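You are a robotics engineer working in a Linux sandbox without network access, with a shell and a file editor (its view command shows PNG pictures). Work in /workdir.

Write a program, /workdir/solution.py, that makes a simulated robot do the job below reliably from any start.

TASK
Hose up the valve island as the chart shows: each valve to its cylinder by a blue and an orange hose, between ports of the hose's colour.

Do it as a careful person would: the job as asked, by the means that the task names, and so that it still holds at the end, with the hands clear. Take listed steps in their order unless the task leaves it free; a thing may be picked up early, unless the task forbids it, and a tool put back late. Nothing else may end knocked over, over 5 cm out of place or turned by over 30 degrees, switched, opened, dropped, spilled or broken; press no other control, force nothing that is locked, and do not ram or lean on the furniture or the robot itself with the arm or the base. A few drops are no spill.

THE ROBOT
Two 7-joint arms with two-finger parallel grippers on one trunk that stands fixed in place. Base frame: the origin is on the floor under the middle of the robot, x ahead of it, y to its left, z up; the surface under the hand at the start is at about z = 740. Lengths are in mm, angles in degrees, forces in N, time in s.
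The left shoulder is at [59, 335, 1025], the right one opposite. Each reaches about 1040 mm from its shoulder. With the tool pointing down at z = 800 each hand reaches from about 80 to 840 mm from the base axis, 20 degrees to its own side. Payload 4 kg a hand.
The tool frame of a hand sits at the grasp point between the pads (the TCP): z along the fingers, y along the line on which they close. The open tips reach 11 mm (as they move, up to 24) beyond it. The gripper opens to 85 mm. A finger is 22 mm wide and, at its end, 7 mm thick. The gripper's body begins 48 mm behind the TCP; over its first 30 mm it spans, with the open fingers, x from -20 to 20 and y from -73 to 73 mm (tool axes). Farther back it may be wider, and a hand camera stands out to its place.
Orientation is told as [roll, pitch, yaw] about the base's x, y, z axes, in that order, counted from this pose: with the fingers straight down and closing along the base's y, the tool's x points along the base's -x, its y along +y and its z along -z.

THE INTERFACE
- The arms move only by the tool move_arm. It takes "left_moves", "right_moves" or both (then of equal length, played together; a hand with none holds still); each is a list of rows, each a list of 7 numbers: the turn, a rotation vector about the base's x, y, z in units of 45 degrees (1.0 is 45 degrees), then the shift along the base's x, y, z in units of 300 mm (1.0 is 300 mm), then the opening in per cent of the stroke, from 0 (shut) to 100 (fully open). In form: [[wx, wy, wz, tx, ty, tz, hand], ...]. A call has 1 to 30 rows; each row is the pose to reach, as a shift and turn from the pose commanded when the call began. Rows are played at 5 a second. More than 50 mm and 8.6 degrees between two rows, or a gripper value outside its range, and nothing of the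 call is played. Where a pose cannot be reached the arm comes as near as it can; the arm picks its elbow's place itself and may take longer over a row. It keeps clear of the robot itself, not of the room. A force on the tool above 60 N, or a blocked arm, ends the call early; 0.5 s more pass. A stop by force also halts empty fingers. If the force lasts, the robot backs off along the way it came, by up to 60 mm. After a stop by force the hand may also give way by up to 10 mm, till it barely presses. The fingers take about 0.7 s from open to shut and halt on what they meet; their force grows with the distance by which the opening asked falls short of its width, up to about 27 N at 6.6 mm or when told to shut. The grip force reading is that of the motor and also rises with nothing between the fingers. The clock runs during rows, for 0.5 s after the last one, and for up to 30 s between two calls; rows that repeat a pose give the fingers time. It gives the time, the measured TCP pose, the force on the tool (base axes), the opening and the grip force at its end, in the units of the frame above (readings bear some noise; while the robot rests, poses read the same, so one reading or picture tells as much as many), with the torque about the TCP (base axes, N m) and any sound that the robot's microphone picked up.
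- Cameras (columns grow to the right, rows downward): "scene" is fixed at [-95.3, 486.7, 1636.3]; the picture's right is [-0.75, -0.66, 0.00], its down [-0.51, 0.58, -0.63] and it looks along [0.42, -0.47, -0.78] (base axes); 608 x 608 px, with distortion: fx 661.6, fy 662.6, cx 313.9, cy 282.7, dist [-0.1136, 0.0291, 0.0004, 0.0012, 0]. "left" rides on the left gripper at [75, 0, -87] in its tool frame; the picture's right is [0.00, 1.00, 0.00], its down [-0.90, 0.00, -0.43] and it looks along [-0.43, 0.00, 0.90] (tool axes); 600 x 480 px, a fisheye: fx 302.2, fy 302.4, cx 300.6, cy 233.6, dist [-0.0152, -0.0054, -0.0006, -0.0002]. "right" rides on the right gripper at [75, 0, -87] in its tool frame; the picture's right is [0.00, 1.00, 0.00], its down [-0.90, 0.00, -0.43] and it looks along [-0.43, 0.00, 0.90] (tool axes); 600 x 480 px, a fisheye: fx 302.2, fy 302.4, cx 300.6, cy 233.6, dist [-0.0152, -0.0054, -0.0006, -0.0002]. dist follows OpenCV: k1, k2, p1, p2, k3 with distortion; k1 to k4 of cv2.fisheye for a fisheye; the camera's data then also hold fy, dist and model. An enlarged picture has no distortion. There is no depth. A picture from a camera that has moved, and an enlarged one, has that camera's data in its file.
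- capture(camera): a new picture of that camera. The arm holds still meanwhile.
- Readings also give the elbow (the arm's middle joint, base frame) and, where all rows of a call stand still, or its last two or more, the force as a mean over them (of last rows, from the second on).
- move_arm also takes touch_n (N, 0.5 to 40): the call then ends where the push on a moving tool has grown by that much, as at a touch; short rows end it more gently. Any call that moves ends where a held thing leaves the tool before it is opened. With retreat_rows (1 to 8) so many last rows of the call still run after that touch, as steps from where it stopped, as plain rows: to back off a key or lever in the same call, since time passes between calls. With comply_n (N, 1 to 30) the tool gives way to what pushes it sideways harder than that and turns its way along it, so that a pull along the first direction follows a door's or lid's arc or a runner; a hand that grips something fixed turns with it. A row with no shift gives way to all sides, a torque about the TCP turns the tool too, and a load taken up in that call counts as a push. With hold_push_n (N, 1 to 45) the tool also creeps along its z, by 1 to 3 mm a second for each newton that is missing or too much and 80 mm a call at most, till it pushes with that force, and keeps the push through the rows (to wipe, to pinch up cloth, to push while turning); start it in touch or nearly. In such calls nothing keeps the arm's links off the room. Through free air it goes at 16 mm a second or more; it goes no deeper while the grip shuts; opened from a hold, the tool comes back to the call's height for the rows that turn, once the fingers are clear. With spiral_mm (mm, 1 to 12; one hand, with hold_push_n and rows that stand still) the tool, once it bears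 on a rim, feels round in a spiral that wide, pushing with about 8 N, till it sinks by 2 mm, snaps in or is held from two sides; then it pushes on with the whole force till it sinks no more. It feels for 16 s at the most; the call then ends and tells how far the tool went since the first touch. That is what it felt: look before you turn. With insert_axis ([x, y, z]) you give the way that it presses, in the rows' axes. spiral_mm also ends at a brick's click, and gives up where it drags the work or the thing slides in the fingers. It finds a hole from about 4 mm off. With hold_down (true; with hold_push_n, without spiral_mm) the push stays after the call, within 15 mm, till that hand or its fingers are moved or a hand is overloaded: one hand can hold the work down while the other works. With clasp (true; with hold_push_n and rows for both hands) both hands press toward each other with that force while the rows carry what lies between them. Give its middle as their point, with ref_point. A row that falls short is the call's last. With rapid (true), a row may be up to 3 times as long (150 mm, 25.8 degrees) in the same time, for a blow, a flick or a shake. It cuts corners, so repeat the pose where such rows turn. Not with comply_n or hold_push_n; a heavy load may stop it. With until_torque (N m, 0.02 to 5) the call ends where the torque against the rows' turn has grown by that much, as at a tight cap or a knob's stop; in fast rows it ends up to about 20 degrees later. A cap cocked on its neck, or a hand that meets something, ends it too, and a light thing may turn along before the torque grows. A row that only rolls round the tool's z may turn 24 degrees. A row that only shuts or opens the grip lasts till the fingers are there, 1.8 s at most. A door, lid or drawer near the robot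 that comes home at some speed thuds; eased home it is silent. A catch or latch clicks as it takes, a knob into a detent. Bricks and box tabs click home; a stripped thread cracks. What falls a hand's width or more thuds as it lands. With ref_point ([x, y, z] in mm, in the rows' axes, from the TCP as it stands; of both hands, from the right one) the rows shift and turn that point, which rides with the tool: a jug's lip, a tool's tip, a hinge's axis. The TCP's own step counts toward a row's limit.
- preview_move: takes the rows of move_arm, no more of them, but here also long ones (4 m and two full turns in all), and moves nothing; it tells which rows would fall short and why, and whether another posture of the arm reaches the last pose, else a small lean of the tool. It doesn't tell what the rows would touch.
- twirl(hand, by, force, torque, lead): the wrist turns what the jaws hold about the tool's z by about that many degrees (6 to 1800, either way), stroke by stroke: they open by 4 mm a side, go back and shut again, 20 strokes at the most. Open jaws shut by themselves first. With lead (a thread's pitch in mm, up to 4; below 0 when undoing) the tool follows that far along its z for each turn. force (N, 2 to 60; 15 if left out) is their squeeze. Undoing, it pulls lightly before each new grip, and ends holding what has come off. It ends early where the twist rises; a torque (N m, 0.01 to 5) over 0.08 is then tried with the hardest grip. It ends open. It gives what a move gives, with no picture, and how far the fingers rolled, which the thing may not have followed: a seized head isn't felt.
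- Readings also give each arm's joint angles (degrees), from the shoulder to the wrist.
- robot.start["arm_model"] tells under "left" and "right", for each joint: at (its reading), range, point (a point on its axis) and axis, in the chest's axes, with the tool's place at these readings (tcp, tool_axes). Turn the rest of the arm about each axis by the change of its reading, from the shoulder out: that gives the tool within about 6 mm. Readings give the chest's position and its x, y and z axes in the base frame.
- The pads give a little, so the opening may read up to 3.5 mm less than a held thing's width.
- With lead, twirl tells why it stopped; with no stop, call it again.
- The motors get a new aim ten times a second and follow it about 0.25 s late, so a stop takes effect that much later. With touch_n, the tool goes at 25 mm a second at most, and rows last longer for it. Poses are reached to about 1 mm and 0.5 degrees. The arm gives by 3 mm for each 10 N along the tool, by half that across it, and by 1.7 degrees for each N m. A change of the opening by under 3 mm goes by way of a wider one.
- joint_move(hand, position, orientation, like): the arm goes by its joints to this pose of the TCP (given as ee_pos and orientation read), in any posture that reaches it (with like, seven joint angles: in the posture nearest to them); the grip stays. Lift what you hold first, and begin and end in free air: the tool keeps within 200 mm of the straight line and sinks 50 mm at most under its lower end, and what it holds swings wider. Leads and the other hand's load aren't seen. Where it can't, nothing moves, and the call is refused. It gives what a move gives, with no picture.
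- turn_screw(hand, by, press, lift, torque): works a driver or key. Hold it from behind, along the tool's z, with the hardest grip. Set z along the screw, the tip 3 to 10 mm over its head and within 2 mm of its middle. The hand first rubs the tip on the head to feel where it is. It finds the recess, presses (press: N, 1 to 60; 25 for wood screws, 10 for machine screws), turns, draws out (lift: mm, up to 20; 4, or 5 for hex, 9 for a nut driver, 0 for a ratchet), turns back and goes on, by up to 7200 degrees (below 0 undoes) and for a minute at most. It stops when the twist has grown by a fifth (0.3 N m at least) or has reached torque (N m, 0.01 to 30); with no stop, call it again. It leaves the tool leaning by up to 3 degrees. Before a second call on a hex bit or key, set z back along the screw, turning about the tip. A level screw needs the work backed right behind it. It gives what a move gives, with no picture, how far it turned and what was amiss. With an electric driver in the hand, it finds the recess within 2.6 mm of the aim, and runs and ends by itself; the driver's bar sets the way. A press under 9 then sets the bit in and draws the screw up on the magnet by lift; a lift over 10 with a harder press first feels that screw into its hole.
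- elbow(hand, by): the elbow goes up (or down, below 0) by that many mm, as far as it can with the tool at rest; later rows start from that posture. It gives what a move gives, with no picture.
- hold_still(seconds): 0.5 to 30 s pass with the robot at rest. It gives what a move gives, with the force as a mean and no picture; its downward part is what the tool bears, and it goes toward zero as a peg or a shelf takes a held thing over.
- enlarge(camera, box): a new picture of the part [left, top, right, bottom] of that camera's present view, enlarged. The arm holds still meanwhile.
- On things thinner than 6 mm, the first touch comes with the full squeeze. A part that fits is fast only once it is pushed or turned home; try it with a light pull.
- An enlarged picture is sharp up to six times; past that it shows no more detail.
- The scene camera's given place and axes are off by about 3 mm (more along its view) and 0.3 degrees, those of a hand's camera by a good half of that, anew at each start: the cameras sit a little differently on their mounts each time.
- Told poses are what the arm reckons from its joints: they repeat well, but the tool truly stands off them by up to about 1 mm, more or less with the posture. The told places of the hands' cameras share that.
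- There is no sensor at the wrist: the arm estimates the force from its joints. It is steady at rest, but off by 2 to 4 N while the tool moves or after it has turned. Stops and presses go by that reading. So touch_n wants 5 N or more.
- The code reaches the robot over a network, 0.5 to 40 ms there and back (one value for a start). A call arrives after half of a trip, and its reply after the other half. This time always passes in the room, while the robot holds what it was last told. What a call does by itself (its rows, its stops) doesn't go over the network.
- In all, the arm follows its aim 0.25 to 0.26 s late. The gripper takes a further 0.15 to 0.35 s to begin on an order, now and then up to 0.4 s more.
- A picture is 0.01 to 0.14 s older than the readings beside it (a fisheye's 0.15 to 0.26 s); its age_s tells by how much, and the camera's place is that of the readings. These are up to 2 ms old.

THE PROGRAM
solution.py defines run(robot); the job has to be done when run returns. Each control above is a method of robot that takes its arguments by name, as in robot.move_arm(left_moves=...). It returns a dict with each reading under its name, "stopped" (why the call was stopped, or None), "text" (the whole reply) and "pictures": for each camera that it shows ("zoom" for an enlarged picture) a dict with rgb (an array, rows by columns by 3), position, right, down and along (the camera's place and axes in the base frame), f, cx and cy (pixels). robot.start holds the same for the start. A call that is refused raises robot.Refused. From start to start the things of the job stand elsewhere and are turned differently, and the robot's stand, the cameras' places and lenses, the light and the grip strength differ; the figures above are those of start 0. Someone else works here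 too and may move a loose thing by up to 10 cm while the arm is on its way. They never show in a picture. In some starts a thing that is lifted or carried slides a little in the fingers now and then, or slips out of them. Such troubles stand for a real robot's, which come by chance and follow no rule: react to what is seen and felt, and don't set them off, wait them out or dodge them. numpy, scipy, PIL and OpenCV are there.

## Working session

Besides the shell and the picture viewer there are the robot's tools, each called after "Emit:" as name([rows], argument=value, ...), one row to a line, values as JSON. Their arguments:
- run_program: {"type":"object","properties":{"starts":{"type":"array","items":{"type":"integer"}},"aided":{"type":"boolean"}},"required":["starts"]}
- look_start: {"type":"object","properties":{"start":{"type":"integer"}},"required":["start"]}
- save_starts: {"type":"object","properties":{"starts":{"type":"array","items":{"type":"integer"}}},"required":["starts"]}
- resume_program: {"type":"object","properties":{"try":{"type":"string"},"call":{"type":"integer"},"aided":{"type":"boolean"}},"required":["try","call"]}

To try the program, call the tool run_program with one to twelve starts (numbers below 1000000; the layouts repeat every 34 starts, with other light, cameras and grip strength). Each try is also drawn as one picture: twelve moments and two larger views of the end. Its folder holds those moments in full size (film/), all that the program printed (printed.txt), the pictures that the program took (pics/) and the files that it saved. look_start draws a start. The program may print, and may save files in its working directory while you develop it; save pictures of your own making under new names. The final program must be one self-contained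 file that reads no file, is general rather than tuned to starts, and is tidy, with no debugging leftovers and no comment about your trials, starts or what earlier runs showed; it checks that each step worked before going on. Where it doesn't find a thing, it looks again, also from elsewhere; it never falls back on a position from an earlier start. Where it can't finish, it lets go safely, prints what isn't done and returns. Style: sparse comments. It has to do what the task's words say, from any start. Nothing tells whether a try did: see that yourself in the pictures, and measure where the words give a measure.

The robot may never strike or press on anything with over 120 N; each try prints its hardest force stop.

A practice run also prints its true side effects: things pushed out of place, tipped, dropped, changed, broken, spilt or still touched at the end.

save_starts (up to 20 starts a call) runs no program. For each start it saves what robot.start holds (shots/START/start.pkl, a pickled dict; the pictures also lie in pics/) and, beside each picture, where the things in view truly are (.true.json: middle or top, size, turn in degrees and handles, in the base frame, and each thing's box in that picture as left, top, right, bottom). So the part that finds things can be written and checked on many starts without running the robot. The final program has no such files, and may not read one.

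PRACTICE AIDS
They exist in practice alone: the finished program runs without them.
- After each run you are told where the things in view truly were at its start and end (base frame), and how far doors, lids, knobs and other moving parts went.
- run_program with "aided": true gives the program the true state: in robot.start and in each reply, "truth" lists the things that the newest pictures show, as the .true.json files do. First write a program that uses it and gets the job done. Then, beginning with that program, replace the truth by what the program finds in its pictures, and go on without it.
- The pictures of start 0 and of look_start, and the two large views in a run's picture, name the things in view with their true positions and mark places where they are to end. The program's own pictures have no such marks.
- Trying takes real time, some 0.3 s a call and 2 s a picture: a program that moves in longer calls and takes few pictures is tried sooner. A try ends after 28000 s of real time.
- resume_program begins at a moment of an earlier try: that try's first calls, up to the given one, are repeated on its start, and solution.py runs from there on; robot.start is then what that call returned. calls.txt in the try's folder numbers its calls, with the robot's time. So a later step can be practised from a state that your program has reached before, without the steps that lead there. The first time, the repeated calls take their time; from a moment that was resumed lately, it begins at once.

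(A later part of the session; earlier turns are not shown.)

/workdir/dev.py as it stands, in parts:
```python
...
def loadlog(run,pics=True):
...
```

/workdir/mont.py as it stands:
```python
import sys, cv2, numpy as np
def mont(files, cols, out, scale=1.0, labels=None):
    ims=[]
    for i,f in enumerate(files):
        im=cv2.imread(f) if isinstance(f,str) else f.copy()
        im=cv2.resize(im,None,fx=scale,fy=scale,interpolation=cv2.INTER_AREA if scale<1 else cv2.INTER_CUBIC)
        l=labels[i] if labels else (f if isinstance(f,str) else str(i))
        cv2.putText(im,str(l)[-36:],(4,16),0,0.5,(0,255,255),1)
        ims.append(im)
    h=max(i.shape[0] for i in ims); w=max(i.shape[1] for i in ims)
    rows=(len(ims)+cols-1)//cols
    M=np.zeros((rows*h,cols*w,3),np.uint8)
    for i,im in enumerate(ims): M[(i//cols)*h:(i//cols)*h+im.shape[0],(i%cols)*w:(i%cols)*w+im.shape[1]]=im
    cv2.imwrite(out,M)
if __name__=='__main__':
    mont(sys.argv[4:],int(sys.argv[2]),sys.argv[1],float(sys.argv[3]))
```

Emit:
run_program(starts=[12])

```text
start 12: the program ran to its end; ended at 1620 s after 954 calls; force stops 0; side effects: none; picture: runs/010_start12/film.png
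truly, at the start (base frame, mm): blue air hose middle [387.0, 224.0, 744.0]; blue hose plug middle [368.0, 41.0, 747.0], turned -8.0 degrees; blue hose plug middle [383.0, 408.0, 747.0], turned -1.0 degrees; blue air hose middle [382.0, 136.0, 743.0]; blue hose plug middle [378.0, -48.0, 747.0], turned 1.0 degrees; blue hose plug middle [374.0, 320.0, 747.0], turned -2.0 degrees; blue air hose middle [517.0, 182.0, 743.0]; blue hose plug middle [493.0, -1.0, 747.0], turned -6.0 degrees; blue hose plug middle [529.0, 366.0, 747.0], turned -6.0 degrees; orange air hose middle [346.0, -393.0, 743.0]; orange hose plug middle [328.0, -209.0, 747.0], turned 4.0 degrees; orange hose plug middle [352.0, -577.0, 747.0], turned 4.0 degrees; orange air hose middle [417.0, -373.0, 744.0]; orange hose plug middle [422.0, -189.0, 747.0], turned -4.0 degrees; orange hose plug middle [401.0, -557.0, 747.0], turned -3.0 degrees; orange air hose middle [418.0, -281.0, 743.0]
truly, at the end (base frame, mm): blue air hose middle [531.0, -345.0, 795.0]; blue hose plug middle [610.0, -335.0, 798.0], turned -160.0 degrees; blue hose plug middle [453.0, -466.0, 747.0], turned 177.0 degrees; blue air hose middle [622.0, -12.0, 871.0]; blue hose plug middle [610.0, -138.0, 797.0], turned -64.0 degrees; blue hose plug middle [610.0, 85.0, 798.0], turned 144.0 degrees; blue air hose middle [608.0, -125.0, 822.0]; blue hose plug middle [610.0, -240.0, 797.0], turned -89.0 degrees; blue hose plug middle [610.0, -62.0, 798.0], turned 63.0 degrees; orange air hose middle [346.0, -393.0, 743.0]; orange hose plug middle [328.0, -209.0, 747.0], turned 4.0 degrees; orange hose plug middle [352.0, -577.0, 747.0], turned 4.0 degrees; orange air hose middle [416.0, -373.0, 744.0]; orange hose plug middle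 [428.0, -188.0, 747.0], turned -8.0 degrees; orange hose plug middle [409.0, -558.0, 747.0], turned 1.0 degrees; orange air hose middle [419.0, -281.0, 743.0]
rs again, or is held from two -2.3
[836 1400s] in hand [-0.7 -0.3  0.3 -0.1  0.1 15.4] 0.2 free [-0.6  0.1  1.1] 0.2 15.6
[838 1406s] pressed [0.  0.8 2.3] False 15.6 and): it sank and bears again, or is held from two -0.9
[840 1407s] in hand [-1.1 -0.3  1.  -0.3  0.1 15.4] 0.15 free [-1.   0.9  1.4] 0.14 15.6
[842 1412s] pressed [-0.4  0.7  2.3] False 15.6 and): it sank and bears again, or is held from two -0.8
[852 1431s]   cand [-125.2 -370.8  755.4] [-0.4 -0.9  0.2] False 213.97 35.14 1.0 890.09
[852 1431s] SHIFT right [-125.2 -370.8  755.4] [-198.4 -108.1    0. ] 2.71
[857 1437s] close False [746.5 247.6 -12.6   4.4] [ 0.3  1.2 -8.9] [0.1 0.1 0.3 0.1 0.1 0.3]
[871 1460s]   cand [-188.2 -117.7  747. ] [-0.8  0.5 -0. ] True 256.5 89.6 0.84 902.41
[871 1460s] TRAIL right (2, 'blue') back -179.95 1.66
[876 1466s] close True [747.8 329.5  -1.4   4.5] [0.2 0.2 0. ] [-2.1 -2.1 -1.7]
[876 1466s] no room
[880 1471s]   cand [-188.  -117.3  747. ] [-0.9  0.5 -0. ] True 256.46 53.25 1.0 910.05
[880 1471s] SHIFT right [-188.  -117.3  747. ] [-195.5 -167.3    0. ] 2.27
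[885 1478s] close False [747.9 328.2  14.6   2.7] [ 1.1 -0.6  0.9] [-1.6 -1.6 -1.6  2.4  2.4  2.4]
[898 1497s]   cand [-197.3 -167.6  747. ] [-1.   0.3  0. ] True 246.65 100.12 0.69 748.98
[902 1502s]   cand [-197.3 -167.6  747. ] [-1.   0.3  0. ] True 246.65 57.31 0.99 918.82
[902 1502s] TRAIL right (2, 'blue') back -179.95 1.75
[907 1509s] close True [746.5 163.2  -8.7  -3.6] [0.1 1.1 0. ] [10.4 10.4 10.4]
[912 1516s] in hand [ 1.2 -0.2 -1.6  0.6 -1.3 15.9] 0.3 free [ -0.9   6.3 -17.2] 0.14 15.6
[915 1522s] in hand [ 1.2 -0.2 -1.7  0.3 -1.8 15.7] 0.26 free [ 0.9 -1.6 -4. ] 0.21 15.6
[917 1541s] pressed [0.2 2.2 1.9] False 13.6  10.3
[919 1543s] in hand [ -1.3   0.2   2.   -4.9 -28.3  14.7] 0.39 free [-1.2  1.6  1.5] 0.41 13.6
[921 1549s] pressed [-2.5 -0.1  3.3] False 13.6 and): it sank and bears again, or is held from two 0.9
[923 1551s] in hand [ -1.4   0.1   1.8  -4.9 -28.6  14.9] 0.38 free [-1.3  1.2  0.1] 0.37 13.6
[925 1558s] pressed [-2.2  1.7  3.6] False 13.6 and): it sank and bears again, or is held from two 2.1
[935 1576s]   cand [-191.8 -165.7  747. ] [-1. -0. -0.] True 241.86 103.05 0.69 750.63
[939 1581s]   cand [-191.8 -165.7  747. ] [-1. -0. -0.] True 241.86 62.5 1.0 921.46
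[939 1581s] SHIFT right [-191.8 -165.7  747. ] [-154.2 -422.4    0. ] 2.98
[944 1589s] close False [748.3   1.9  13.9   3.7] [1.3 1.1 1.3] [14.3 14.3 14.3 14.7 14.7 14.7]
Not done: a blue plug could not be put in
```

```bash
cd /workdir; wc runs/010_start12/printed.txt; grep -v cand runs/010_start12/printed.txt | cut -c1-170 | head -90
```

```text
  196  2888 15293 runs/010_start12/printed.txt
[18 51s] calibration 0.05 [0.2 0.2 0.1] [2 5 8 8 8 8 8 8 6 8 5 4]
[18 51s] bench [ 569.6 -100.     0. ] 740.01 [2 5 8 8 8 8 8 8 6 8 5 4]
[26 63s] LEAD left (3, 'blue') [-191.9   54.7  747. ] [-185.9   39.3] [-152.8 -131.1] rest [-145.4  169.2    0. ] back -154.95 4.48
[31 79s] close True [747.1  91.1  -2.8  -5.5] [-0.8  0.2  0. ] [10.8 10.8 10.8]
[36 86s] in hand [ 0.4 -0.5 -0.4 -0.1 -2.5 15.6] 0.17 free [ 0.   0.8 -3.9] 0.14 15.6
[40 95s] in hand [ 0.2 -0.4  0.1  0.3 -2.8 15.4] 0.13 free [ 0.2  0.2 -0.2] 0.13 15.6
[42 100s] pressed [-0.7 -0.3 -0.7] True 15.6 and): it sank and bears again, or is held from two -1.0
[44 102s] pull 0.7 10.3
[52 115s] TRAIL right (0, 'blue') back 155.05 1.21
[58 129s] close True [747.2 314.2  -1.    1.2] [ 0.6 -0.7  0. ] [-2.1 -1.6 -0.5]
[58 129s] no room
[62 134s] SHIFT right [-154.2  178.   747. ] [-198.4   88.8    0. ] 0.98
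[67 141s] close True [747.7 314.1   0.    2.2] [0.7 0.2 0. ] [-2.5 -2.3 -1.9  1.5  1.5  1.5]
[80 160s] TRAIL right (0, 'blue') back -179.95 0.48
[85 167s] close True [746.4 151.9   0.8  -4. ] [0.3 0.6 0. ] [-2. -2. -2.]
[85 167s] no room
[89 171s] SHIFT right [-198.3   88.9  747. ] [-140.7  162.7    0. ] 1.69
[94 180s] close True [747.4 332.1  -3.1   3.2] [ 0.5 -0.   0. ] [-2.5 -2.5 -2.5  1.5  1.5  1.5]
[107 198s] SHIFT right [-143.7  161.4  747. ] [-178.5  120.7    0. ] 0.55
[112 206s] close True [747.8 319.4  -0.1   2. ] [0.3 0.3 0. ] [-2.5 -2.5 -2.5  1.5  1.5  1.5]
[125 226s] TRAIL right (0, 'blue') back 155.05 0.41
[130 234s] close True [746.9 329.1  -5.6   3.9] [-1.3  1.2 -8.1] [-2.1 -2.1 -2.1]
[130 234s] no room
[134 239s] SHIFT right [-181.8  116.9  747. ] [-183.8   61.7    0. ] 0.62
[139 246s] close True [747.4 329.2  -3.8   2.2] [ 0.9 -0.   0. ] [-2.5 -2.5 -2.5  1.5  1.5  1.5]
[152 264s] TRAIL right (0, 'blue') back -179.95 0.29
[157 272s] close False [748.7 162.9  13.2  -4.9] [0.1 1.1 1.7] [-1.7 -0.8  0.4]
[162 278s] in hand [ 0.9 -0.4 -2.5 -0.9  4.7 15.7] 0.23 free [ -0.5   2.3 -13.4] 0.11 15.6
[165 285s] in hand [ 0.8 -1.  -2.1  3.2  9.2 15.9] 0.38 free [ 0.6 -2.9 -3.8] 0.37 15.6
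[167 292s] pressed [-0.   1.4 -3.4] True 15.6 and): it sank and bears again, or is held from two -1.0
[169 294s] pull 0.9 12.3
[186 323s] SHIFT left [-76.8 101.  747. ] [-149.3  116.5    0. ] 0.91
[191 334s] close True [745.8 264.1   1.6   4. ] [0.  0.3 0. ] [-13.3 -10.8  -8.3  -9.9  -9.9  -8.3]
[193 338s] descent stopped in row 4 (left hand): the force on the tool changed by as much as was asked; the commanded pose now lies on the row's line, as far along as the
[193 338s] bad grip 22.1
[205 353s] SHIFT left [-76.4 101.1 747. ] [-148.9  116.8    0. ] 0.75
[210 363s] close True [744.7 264.2   2.2   3. ] [-0.3  0.3  0. ] [-13.2 -10.7  -8.2  -9.9  -9.9  -8.2]
[212 366s] descent stopped in row 4 (left hand): the force on the tool changed by as much as was asked; the commanded pose now lies on the row's line, as far along as the
[212 366s] bad grip 22.1
[224 381s] SHIFT left [-76.6 101.1 747. ] [-149.1  116.9    0. ] 0.75
[229 390s] close True [744.8 264.1   2.2   2.9] [-0.1  0.3  0. ] [-13.3 -10.8  -8.3  -9.9  -9.9  -8.3]
[231 393s] descent stopped in row 4 (left hand): the force on the tool changed by as much as was asked; the commanded pose now lies on the row's line, as far along as the
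[231 393s] bad grip 22.1
[266 442s] SHIFT left [-173.2  370.7  747. ] [-202.9  408.1    0. ] 1.13
[272 457s] close True [746.8 163.6  -0.2  -3.9] [-0.4 -1.1  0. ] [4.4 4.4 4.4 5.  5.  5. ]
[312 512s] SHIFT left [-204.6  408.9  747. ] [-176.3  449.6    0. ] 1.16
[318 530s] close True [747.9 329.1  -1.    3.8] [ 0.7 -0.1  0. ] [5.8 5.8 5.8 6.2 6.2 6.2]
[358 584s] SHIFT left [-176.9  450.6  748.6] [-205.6  478.4    0. ] 1.1
[364 601s] close True [746.4 135.8  -0.1   3.8] [ 0.2 -0.3 -1.6] [5.9 5.9 5.9 6.4 6.4 6.4]
[381 624s] SHIFT left [-84.9 106.3 747. ] [-158.   119.4    0. ] 0.74
[386 633s] close True [746.1 265.8   0.7   4.1] [-0.  -0.3  0. ] [4.4 4.4 4.4 5.  5.  5. ]
[403 657s] LEAD left (4, 'blue') [-157.9  119.4  747. ] [-234.8 -115.3] [-231.  -268.9] rest [-146.8   66.     0. ] back -179.95 6.5
[408 670s] close True [746.9 253.5   2.4   5.5] [-0.6 -0.2  0. ] [10.5 10.5 10.5]
[413 676s] in hand [ 0.4 -0.5 -0.5 -0.6 -1.  15.6] 0.14 free [ 0.1  0.2 -3.3] 0.12 15.6
[417 686s] in hand [ 0.2 -0.5 -0.1  0.1  0.1 15.4] 0.11 free [ 0.3 -0.2  1.2] 0.11 15.6
[419 692s] pressed [-1.1 -0.3 -1.1] True 15.6 and): it sank and bears again, or is held from two 2.2
[421 694s] pull 0.4 8.1
[429 708s] TRAIL right (1, 'blue') back 155.05 1.33
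[435 721s] close True [747.1 118.    2.9   7. ] [ 1.5 -0.7  0. ] [5.3 5.3 5.3]
[440 728s] in hand [ 1.7  0.3 -2.7 -0.9 -0.1 17.6] 0.41 free [ 0.9 -0.6 -5.4] 0.43 15.6
[443 734s] in hand [ 1.2 -0.  -1.6  4.6 12.7 17.4] 0.46 free [ 1.  -1.5 -2.3] 0.47 15.6
[445 740s] pressed [ 0.3  0.1 -0.2] True 15.6 and): it sank and bears again, or is held from two -0.1
[447 742s] pull 1.6 10.1
[482 792s] SHIFT left [-149.2  268.2  747. ] [-180.1  229.5    0. ] 0.65
[487 804s] close True [745.7 137.9  -0.7   2.9] [0.1 0.3 0. ] [4.6 4.6 4.6 5.2 5.2 5.2]
[522 855s] SHIFT left [-181.4  231.7  747. ] [-199.   276.2    0. ] 0.65
[527 867s] close False [745.  145.1  14.4   4.7] [-0.2 -1.4 -2. ] [10.2 10.2 10.2 10.3 10.3 10.3]
[567 926s] SHIFT right [-193.3  269.2  747. ] [-157.4  303.4    0. ] 0.72
[572 938s] close True [745.  137.2   2.1  -0.5] [1.3 0.1 0. ] [3.9 3.9 3.9 4.5 4.5 4.5]
[613 997s] SHIFT right [-153.3  296.7  747. ] [-177.8  328.3    0. ] 0.61
[618 1007s] close True [747.2 127.8  -1.    5.2] [1.1 0.3 0. ] [4.  4.  4.  4.6 4.6 4.6]
[654 1057s] SHIFT left [-177.8  327.9  747. ] [-201.4  360.2    0. ] 0.62
[659 1071s] close False [747.3 128.7  15.4  -3.1] [-0.7  1.3  0.3] [9.6 9.6 9.6 9.9 9.9 9.9]
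[676 1094s] SHIFT left [  4.8 117.2 754.8] [-141.   331.5    0. ] 8.83
[681 1107s] close False [753.1  21.5  -7.8   9.7] [-2.9 -3.1 -1.7] [14.9 14.9 14.9 16.5 16.5 16.5]
[698 1134s] LEAD right (5, 'blue') [-146.5  327.9  747. ] [-106.6 -355.6] [-119.5 -385.2] rest [-147.8  -31.3    0. ] back -129.95 28.89
[704 1159s] close True [746.5  28.3   1.5   0.2] [-0.2  0.9  0. ] [10.6 10.6 10.6]
[709 1166s] in hand [ 0.1 -0.4  0.3 -1.  -0.6 15.5] 0.16 free [-0.2  0.9 -3.7] 0.12 15.6
[714 1178s] in hand [-0.1 -0.3  0.7 -0.6 -1.  15.4] 0.18 free [-0.   0.5  1. ] 0.18 15.6
[716 1184s] pressed [-0.1 -0.5 -0.5] True 15.6 and): it sank and bears again, or is held from two -1.6
[718 1186s] pull 1.5 11.0
[726 1199s] SHIFT right [-146.1  -56.1  747. ] [-195.5 -302.3    0. ] 2.25
[731 1206s] close True [747.5 328.8  -3.3   4.3] [-1.2 -0.6  0. ] [-1.8 -0.8 -0.  -0.  -0.  -0. ]
[748 1232s] SHIFT right [-165.  -277.9  747. ] [-195.5 -167.3    0. ] 2.44
[753 1239s] close False [749.1  29.1 -20.6   6.8] [ 0.1 -0.7  2.1] [-0.5 -0.5 -0.5  3.5  3.5  3.5]
[756 1244s] bad grip 12.4
[768 1257s] SHIFT right [-164.6 -278.4  747. ] [-154.2 -422.4    0. ] 2.49
[773 1272s] close False [750.8  29.3 -14.2   3.3] [ 0.7 -0.2  3.7] [1.2 1.2 1.2 5.2 5.2 5.2]
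[786 1291s] TRAIL right (2, 'blue') back -179.95 1.67
[791 1305s] close True [747.   59.4   9.8   1.7] [0.7 0.9 0. ] [8.6 8.6 8.6]
```

```bash
cd /workdir && grep -v cand runs/010_start12/printed.txt | cut -c1-150 | sed -n 91,108p; cat > pic.py <<'E'
import sys
from dev import *
from mont import mont
L=loadlog(sys.argv[1],False); fs=[];lab=[]
for a in sys.argv[4:]:
    i=int(a)
    while L[i][0] not in('capture','enlarge'): i-=1
    fs.append(list(L[i][2]['pictures'].values())[0]['file']); lab.append(f"{i} {L[i][1]['camera']}")
mont(fs,int(sys.argv[2]),'tmp/a.png',float(sys.argv[3]),lab)
E
python3 pic.py 010_start12 4 0.7 58 85 157 162 440 443 799 836 177 191 456 659; ls -l --time-style=full-iso runs/010_start12/log.json
```

```text
[796 1312s] in hand [ 0.3 -0.2 -0.8 -0.4 -3.7 15.7] 0.28 free [ -1.5   6.2 -16.7] 0.13 15.6
[799 1319s] in hand [ 0.4 -0.1 -0.9  0.3 -4.4 15.5] 0.23 free [ 0.1 -0.8 -3.6] 0.19 15.6
[801 1338s] pressed [4.  2.7 2.7] False 14.0  9.4
[803 1339s] in hand [ -2.6   0.4   5.2  -5.  -28.1  14.1] 0.45 free [-2.5  4.4 -1.5] 0.45 14.0
[805 1349s] pressed [-4.3  1.4  4. ] False 14.0 and): it sank and bears again, or is held from two -0.1
[807 1350s] in hand [ -2.2   0.2   3.2  -4.9 -24.6  14.6] 0.4 free [-2.3  3.5 -0.3] 0.41 14.0
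[809 1355s] pressed [-1.7  0.6  3.8] False 13.6 and): it sank and bears again, or is held from two -0.7
[819 1373s] TRAIL right (2, 'blue') back -179.95 0.98
[824 1380s] close True [746.4 245.8   3.3   4.8] [-0.1 -0.1  0. ] [-0.8 -0.7  0.1]
[829 1387s] in hand [-0.  -0.4 -0.9 -1.4 -2.4 15.6] 0.24 free [ -1.    2.2 -11. ] 0.12 15.6
[832 1394s] in hand [-0.1 -0.4 -1.1 -0.4 -1.2 15.5] 0.21 free [-0.2 -1.1 -1.4] 0.2 15.6
[834 1399s] pressed [-0.   0.9  2.5] False 15.6 and): it sank and bears again, or is held from two -2.3
[836 1400s] in hand [-0.7 -0.3  0.3 -0.1  0.1 15.4] 0.2 free [-0.6  0.1  1.1] 0.2 15.6
[838 1406s] pressed [0.  0.8 2.3] False 15.6 and): it sank and bears again, or is held from two -0.9
[840 1407s] in hand [-1.1 -0.3  1.  -0.3  0.1 15.4] 0.15 free [-1.   0.9  1.4] 0.14 15.6
[842 1412s] pressed [-0.4  0.7  2.3] False 15.6 and): it sank and bears again, or is held from two -0.8
[852 1431s] SHIFT right [-125.2 -370.8  755.4] [-198.4 -108.1    0. ] 2.71
[857 1437s] close False [746.5 247.6 -12.6   4.4] [ 0.3  1.2 -8.9] [0.1 0.1 0.3 0.1 0.1 0.3]
-rw-r--r-- 1 agent agent 823400 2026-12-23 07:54:39.215155064 +0000 runs/010_start12/log.json
```

View /workdir/tmp/a.png

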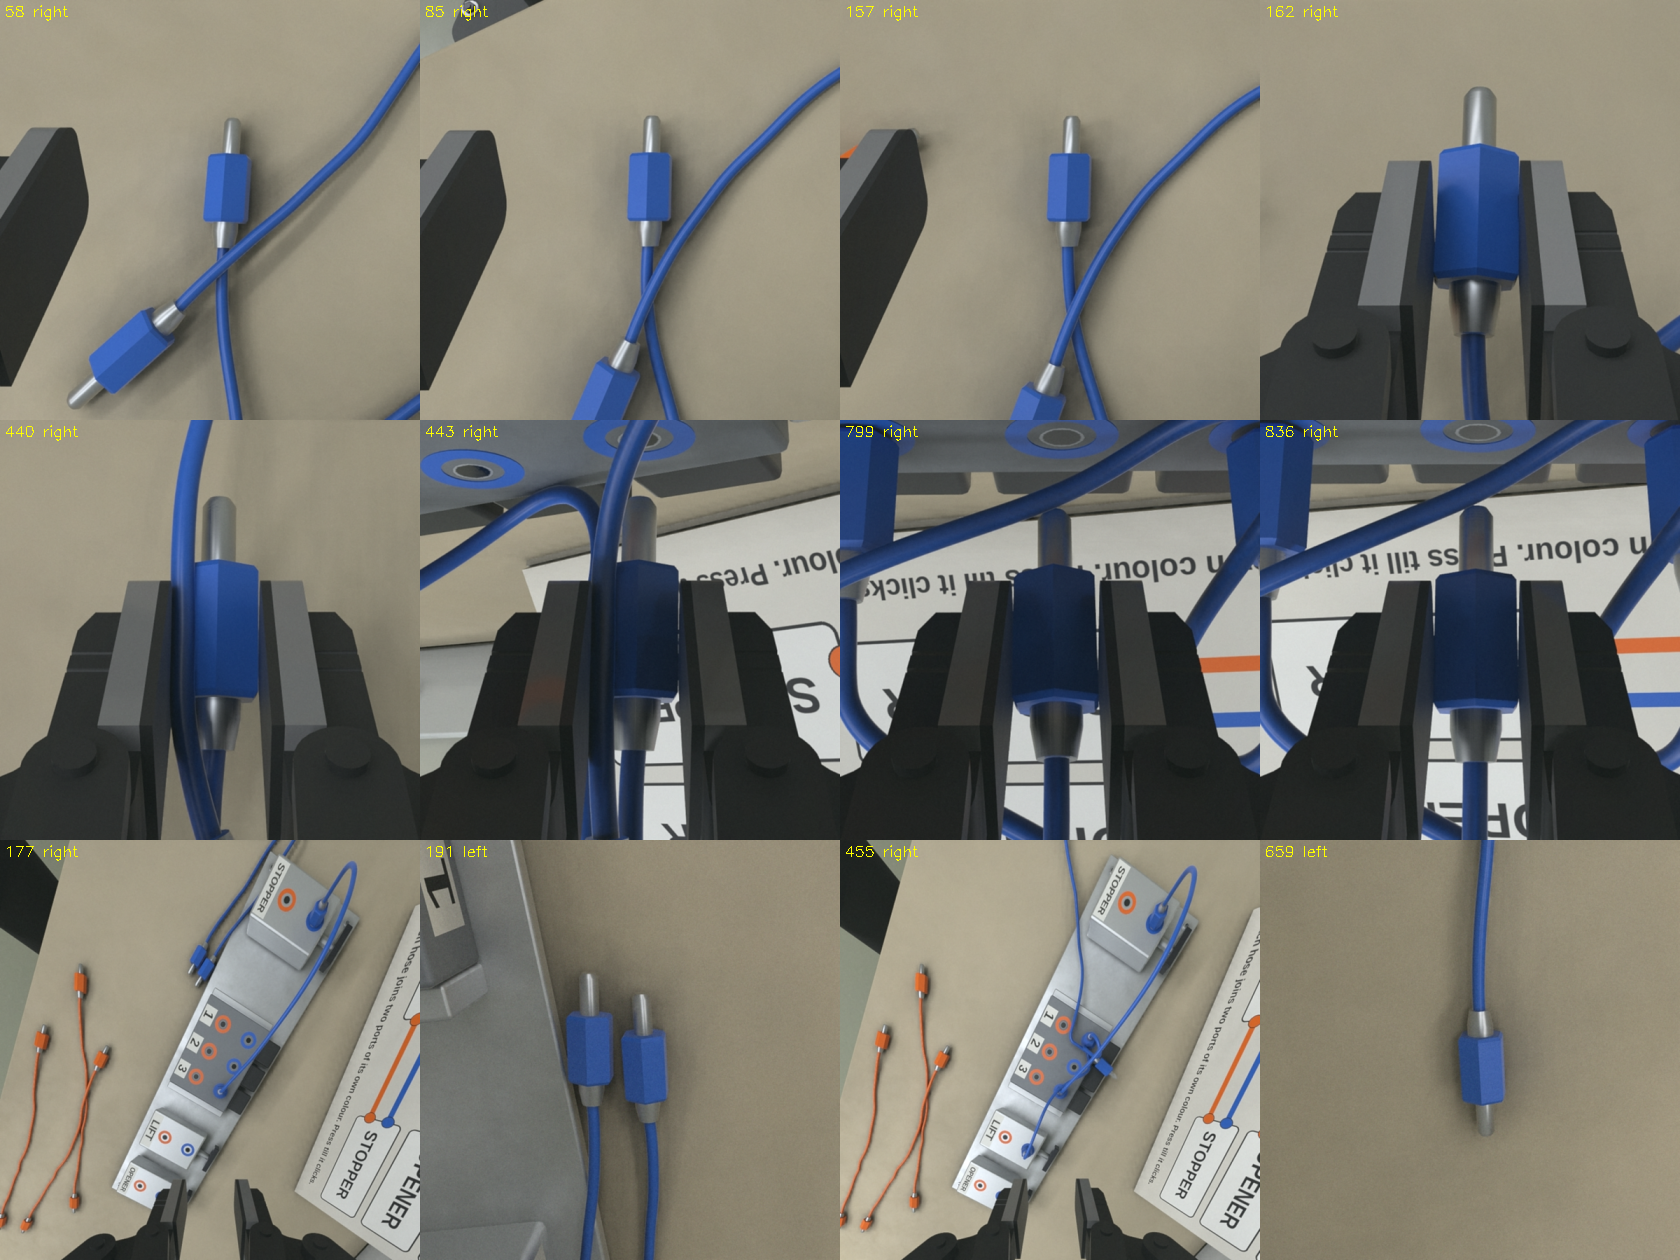

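```bash
cd /workdir && wc -l src/* && cat build.sh && cat src/a_base.py src/b_kin.py
```

```text
  237 src/a_base.py
   44 src/b_kin.py
  112 src/c_ports.py
  272 src/d_plan.py
  248 src/e_plugs.py
    6 src/f_chart.py
   87 src/g_hold.py
  367 src/h_job.py
   28 src/z_rec.py
 1401 total
cat src/[a-y]_*.py src/z_rec.py > solution.py && python3 -m py_compile solution.py && wc -l solution.py
"""Hoses up a valve island by its chart.

Both hand cameras are calibrated on the ports. Each plug is then taken off the table with a slanted
hand, stood upright, pressed into its port until it snaps and tried with a light pull.
"""

import itertools
from types import SimpleNamespace

import cv2
import numpy as np
from scipy import ndimage
from scipy.optimize import least_squares
from scipy.spatial import cKDTree
from scipy.spatial.transform import Rotation

HANDS = ("left", "right")
SIDE = {"left": 1, "right": -1}
UP = np.array([0.0, 0.0, 1.0])
DOWN_POSE = np.diag([-1.0, 1.0, -1.0])
TABLE = 740.0

# Sizes of the parts, in mm.
BODY, STEM, COLLAR, BEVEL = 22.0, 13.0, 8.0, 0.8
FLATS, CORNERS = 14.0, 16.1
HOSE, HOSE_RADIUS = 330.0, 2.1
TOW_LOW, TOW_HIGH = 355.0, 278.0
BLOCK_HEIGHT, PLATE_HEIGHT = 48.3, 8.0
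RING_INNER, RING_OUTER, ROW_GAP = 6.0, 10.3, 40.0


class GiveUp(Exception):
    pass


def unit(v):
    v = np.asarray(v, float)
    return v / (np.linalg.norm(v, axis=-1, keepdims=True) + 1e-12)


def norm(v):
    return np.linalg.norm(v, axis=-1)


def turn(axis, degrees):
    return Rotation.from_rotvec(unit(axis) * np.radians(degrees)).as_matrix()


def heading(degrees):
    return np.array([np.cos(np.radians(degrees)), np.sin(np.radians(degrees)), 0.0])


def bearing(v):
    return np.degrees(np.arctan2(v[1], v[0]))


def wrap(degrees):
    return (degrees + 180.0) % 360.0 - 180.0


def level(v):
    return np.asarray(v, float) * [1, 1, 0]


def attitude(yaw, pitch=0.0):
    """The tool pointing down, its fingers swung ahead by pitch, then turned by yaw."""
    return turn(UP, yaw) @ turn([0, 1, 0], -pitch) @ DOWN_POSE


def between(a, b):
    return Rotation.from_matrix(b @ a.T).as_rotvec(degrees=True)


def subdivide(poses, step, swing):
    """Poses along a path, at most step mm and swing degrees apart, without the first."""
    out = []
    for (p0, r0), (p1, r1) in zip(poses, poses[1:]):
        w = between(r0, r1)
        n = int(max(1, np.ceil(norm(p1 - p0) / step), np.ceil(norm(w) / swing)))
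        parts = np.arange(1, n + 1)[:, None] / n
        turns = Rotation.from_rotvec(parts * w, degrees=True).as_matrix()
        out += [(p0 + (p1 - p0) * t, r @ r0) for t, r in zip(parts, turns)]
    return out


class View:
    """A picture with its camera model; fix is the camera's correction in the tool frame."""

    def __init__(self, picture, tool=None, fix=None):
        self.picture, self.tool = picture, tool
        self.rgb = picture["rgb"]
        u, _, vt = np.linalg.svd(np.array([picture[k] for k in ("right", "down", "along")], float))
        self.axes, self.origin = u @ vt, np.array(picture["position"], float)
        if fix is not None:
            self.origin = self.origin + tool[1] @ fix[:3]
            self.axes = self.axes @ Rotation.from_rotvec(tool[1] @ fix[3:], degrees=True).as_matrix().T
        self.focal = np.array([picture["f"], picture.get("fy", picture["f"])], float)
        self.centre = np.array([picture["cx"], picture["cy"]], float)
        self.fisheye = picture.get("model") == "fisheye"
        self.dist = np.array(picture.get("dist", np.zeros(5)), float)
        self._tints, self._chromas = None, {}

    def _spread(self, t):
        t2, k = t * t, self.dist
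        return 1 + t2 * (k[0] + t2 * (k[1] + t2 * (k[2] + t2 * k[3])))

    def pixel(self, points):
        q = (np.asarray(points, float) - self.origin) @ self.axes.T
        if self.fisheye:
            r = norm(q[..., :2]) + 1e-9
            t = np.minimum(np.arctan2(r, q[..., 2]), 1.5)
            return q[..., :2] * (t * self._spread(t) / r)[..., None] * self.focal + self.centre
        x = q[..., :2] / np.maximum(q[..., 2:], 1e-3)
        k1, k2, p1, p2, k3 = self.dist
        a, b = x[..., 0], x[..., 1]
        r2 = np.minimum(a * a + b * b, 2.0)
        g = 1 + r2 * (k1 + r2 * (k2 + r2 * k3))
        x = np.stack([a * g + 2 * p1 * a * b + p2 * (r2 + 2 * a * a),
                      b * g + p1 * (r2 + 2 * b * b) + 2 * p2 * a * b], -1)
        return x * self.focal + self.centre

    def ray(self, pixels):
        x = (np.asarray(pixels, float) - self.centre) / self.focal
        if self.fisheye:
            d = norm(x) + 1e-9
            t = d
            for _ in range(6):
                t = d / self._spread(t)
            return np.concatenate([x * (np.sin(t) / d)[..., None], np.cos(t)[..., None]], -1) @ self.axes
        if self.dist.any():
            x = cv2.undistortPoints(x.reshape(-1, 1, 2), np.eye(3), self.dist).reshape(x.shape)
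        return unit(np.concatenate([x, np.ones(x.shape[:-1] + (1,))], -1)) @ self.axes

    def on_level(self, pixels, z):
        d = self.ray(pixels)
        return self.origin + d * (z - self.origin[2]) / np.minimum(d[..., 2:], -1e-3)

    def sample(self, image, points):
        uv = self.pixel(points).astype(np.float32)
        grid = uv if uv.ndim == 3 else uv.reshape(-1, 1, 2)
        out = cv2.remap(image, grid[..., 0], grid[..., 1], cv2.INTER_LINEAR)
        return out.reshape(uv.shape[:-1] + image.shape[2:])

    def shows(self, points, margin=4):
        uv = self.pixel(points)
        size = np.array(self.rgb.shape[1::-1])
        inside = ((uv > margin) & (uv < size - margin)).all(-1)
        return inside & (norm((uv - self.centre) / self.focal) < 1.05)

    def tint(self, colour):
        """Per pixel, about 1 on a thing of that colour and 0 off it."""
        if self._tints is None:
            r, g, b = cv2.split(np.log(cv2.GaussianBlur(self.rgb.astype(np.float32), (0, 0), 0.6) + 10))
            self._tints = {"orange": np.clip((r - g - 0.14) / 0.4, 0, 1),
                           "blue": np.clip(np.minimum((b - r + 0.05) / 0.8, (b - g + 0.02) / 0.36), 0, 1)}
        return self._tints[colour]

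    def chroma(self, colour):
        """Like tint, but it falls off evenly across a blurred edge."""
        if colour not in self._chromas:
            rgb = cv2.GaussianBlur(self.rgb.astype(np.float32), (0, 0), 0.8)
            mix = np.float32({"blue": (-0.6, -0.4, 1.0), "orange": (1.0, -1.1, 0.0)}[colour])
            self._chromas[colour] = rgb @ mix / np.sqrt(rgb.max(2) + 10)
        return self._chromas[colour]


class Rig:
    """The robot, moved by absolute poses."""

    def __init__(self, robot):
        self.robot, self.now = robot, dict(robot.start)
        self.opening = {h: min(85.0, robot.start[h + "_width"]) for h in HANDS}
        self.fix = dict.fromkeys(HANDS)
        self.start_pose = {h: self.pose(h) for h in HANDS}

    def call(self, name, **arguments):
        reply = getattr(self.robot, name)(**arguments)
        self.now.update({k: v for k, v in reply.items() if k.startswith(HANDS)})
        return reply

    def pose(self, hand):
        angles = Rotation.from_euler("xyz", self.now[hand + "_orientation"], degrees=True)
        return np.array(self.now[hand + "_ee_pos"], float), angles.as_matrix() @ DOWN_POSE

    def joints(self, hand):
        return np.array(self.now[hand + "_joint angles"], float)

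    def width(self, hand):
        return self.now[hand + "_width"]

    def rows(self, hand, poses):
        p0, r0 = self.pose(hand)
        grip = float(np.clip(self.opening[hand] / 0.85, 0, 100))
        return [[*(between(r0, r) / 45).tolist(), *((p - p0) / 300).tolist(), grip] for p, r in poses]

    def move(self, hand, poses, step=40.0, swing=7.5, **options):
        """Follows the poses; gives None on arrival, else the reason why not."""
        todo = subdivide([self.pose(hand)] + list(poses), step, swing)
        while todo:
            part, todo = todo[:22], todo[22:]
            rows = self.rows(hand, part + ([] if todo else part[-1:] * 2))
            reply = self.call("move_arm", **{hand + "_moves": rows}, **options)
            if reply["stopped"]:
                return reply["stopped"]
            p, r = self.pose(hand)
            if norm(p - part[-1][0]) > 4 or norm(between(r, part[-1][1])) > 3:
                return "fell short"
            if todo:
                todo = subdivide([(p, r), todo[0]], step + 4, swing + 0.9) + todo[1:]
        return None

    def settle(self, hand, pose, within=0.5):
        for _ in range(3):
            if norm(self.pose(hand)[0] - pose[0]) <= within or self.move(hand, [pose]):
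                break

    def grip(self, hand, opening):
        self.opening[hand] = opening
        return self.call("move_arm", **{hand + "_moves": self.rows(hand, [self.pose(hand)] * 3)})

    def mounted(self, hand, picture):
        """The picture as a view from the hand's present pose; the camera's mount is taken as rigid."""
        first, (p0, r0), (p, r) = self.robot.start["pictures"][hand], self.start_pose[hand], self.pose(hand)
        place = {k: r @ r0.T @ first[k] for k in ("right", "down", "along")}
        place["position"] = p + r @ r0.T @ (first["position"] - p0)
        return View({**picture, **place}, (p, r), self.fix[hand])

    def look(self, hand, target=None, radius=0.0):
        """A new picture, enlarged around the target if there is one."""
        if target is None:
            return self.mounted(hand, self.robot.capture(camera=hand)["pictures"][hand])
        camera = self.mounted(hand, self.robot.start["pictures"][hand])
        half = camera.focal * np.arctan2(radius, norm(target - camera.origin))
        size = np.array(camera.rgb.shape[1::-1])
        middle = np.clip(camera.pixel(target), 10, size - 10)
        box = [*np.maximum(middle - half, 0), *np.minimum(middle + half, size)]
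        return self.mounted(hand, self.robot.enlarge(camera=hand, box=[int(v) for v in box])["pictures"]["zoom"])


class Arm:
    """Joint model of one arm; all methods take many postures at once."""

    def __init__(self, model, reading):
        axes = np.array(reading["chest axes"], float).T
        chest = np.array(reading["chest position"], float)
        self.zero = np.array(model["at"], float)
        self.low, self.high = np.array(model["range"], float).T
        self.points = np.array(model["point"]) @ axes.T + chest
        self.axes = unit(np.array(model["axis"]) @ axes.T)
        self.tcp = axes @ model["tcp"] + chest
        self.tool = axes @ np.array(model["tool_axes"]).T
        self.cross = np.array([np.cross(np.eye(3), a) for a in self.axes])

    def forward(self, q):
        angle = np.radians(q - self.zero)
        r, t = np.tile(np.eye(3), (len(q), 1, 1)), np.zeros((len(q), 3))
        points, axes = [], []
        for i, k in enumerate(self.cross):
            a = angle[:, i, None, None]
            points.append(r @ self.points[i] + t)
            axes.append(r @ self.axes[i])
            r = r @ (np.eye(3) + np.sin(a) * k + (1 - np.cos(a)) * (k @ k))
            t = points[-1] - r @ self.points[i]
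        return r @ self.tcp + t, r @ self.tool, np.stack(points, 1), np.stack(axes, 1)

    def approach(self, q, p, r, rounds=2):
        """Least joint motion toward the poses; gives the postures and how far they fall short."""
        for _ in range(rounds + 1):
            at, tool, points, axes = self.forward(q)
            error = np.hstack([(p - at) / 300, Rotation.from_matrix(r @ tool.transpose(0, 2, 1)).as_rotvec()])
            if _ == rounds:
                return q, 300 * norm(error)
            jacobian = np.concatenate([np.cross(axes, at[:, None] - points) / 300, axes], -1)
            free = np.ones(q.shape + (1,))
            for _ in range(2):
                j = jacobian * free
                step = j @ np.linalg.solve(j.transpose(0, 2, 1) @ j + 1e-3 * np.eye(6), error[..., None])
                step = np.degrees(step[..., 0])
                free[((q >= self.high) & (step > 0)) | ((q <= self.low) & (step < 0))] = 0
            step *= np.minimum(1, 25 / (np.abs(step).max(1, keepdims=True) + 1e-9))
            q = np.clip(q + step, self.low, self.high)
```

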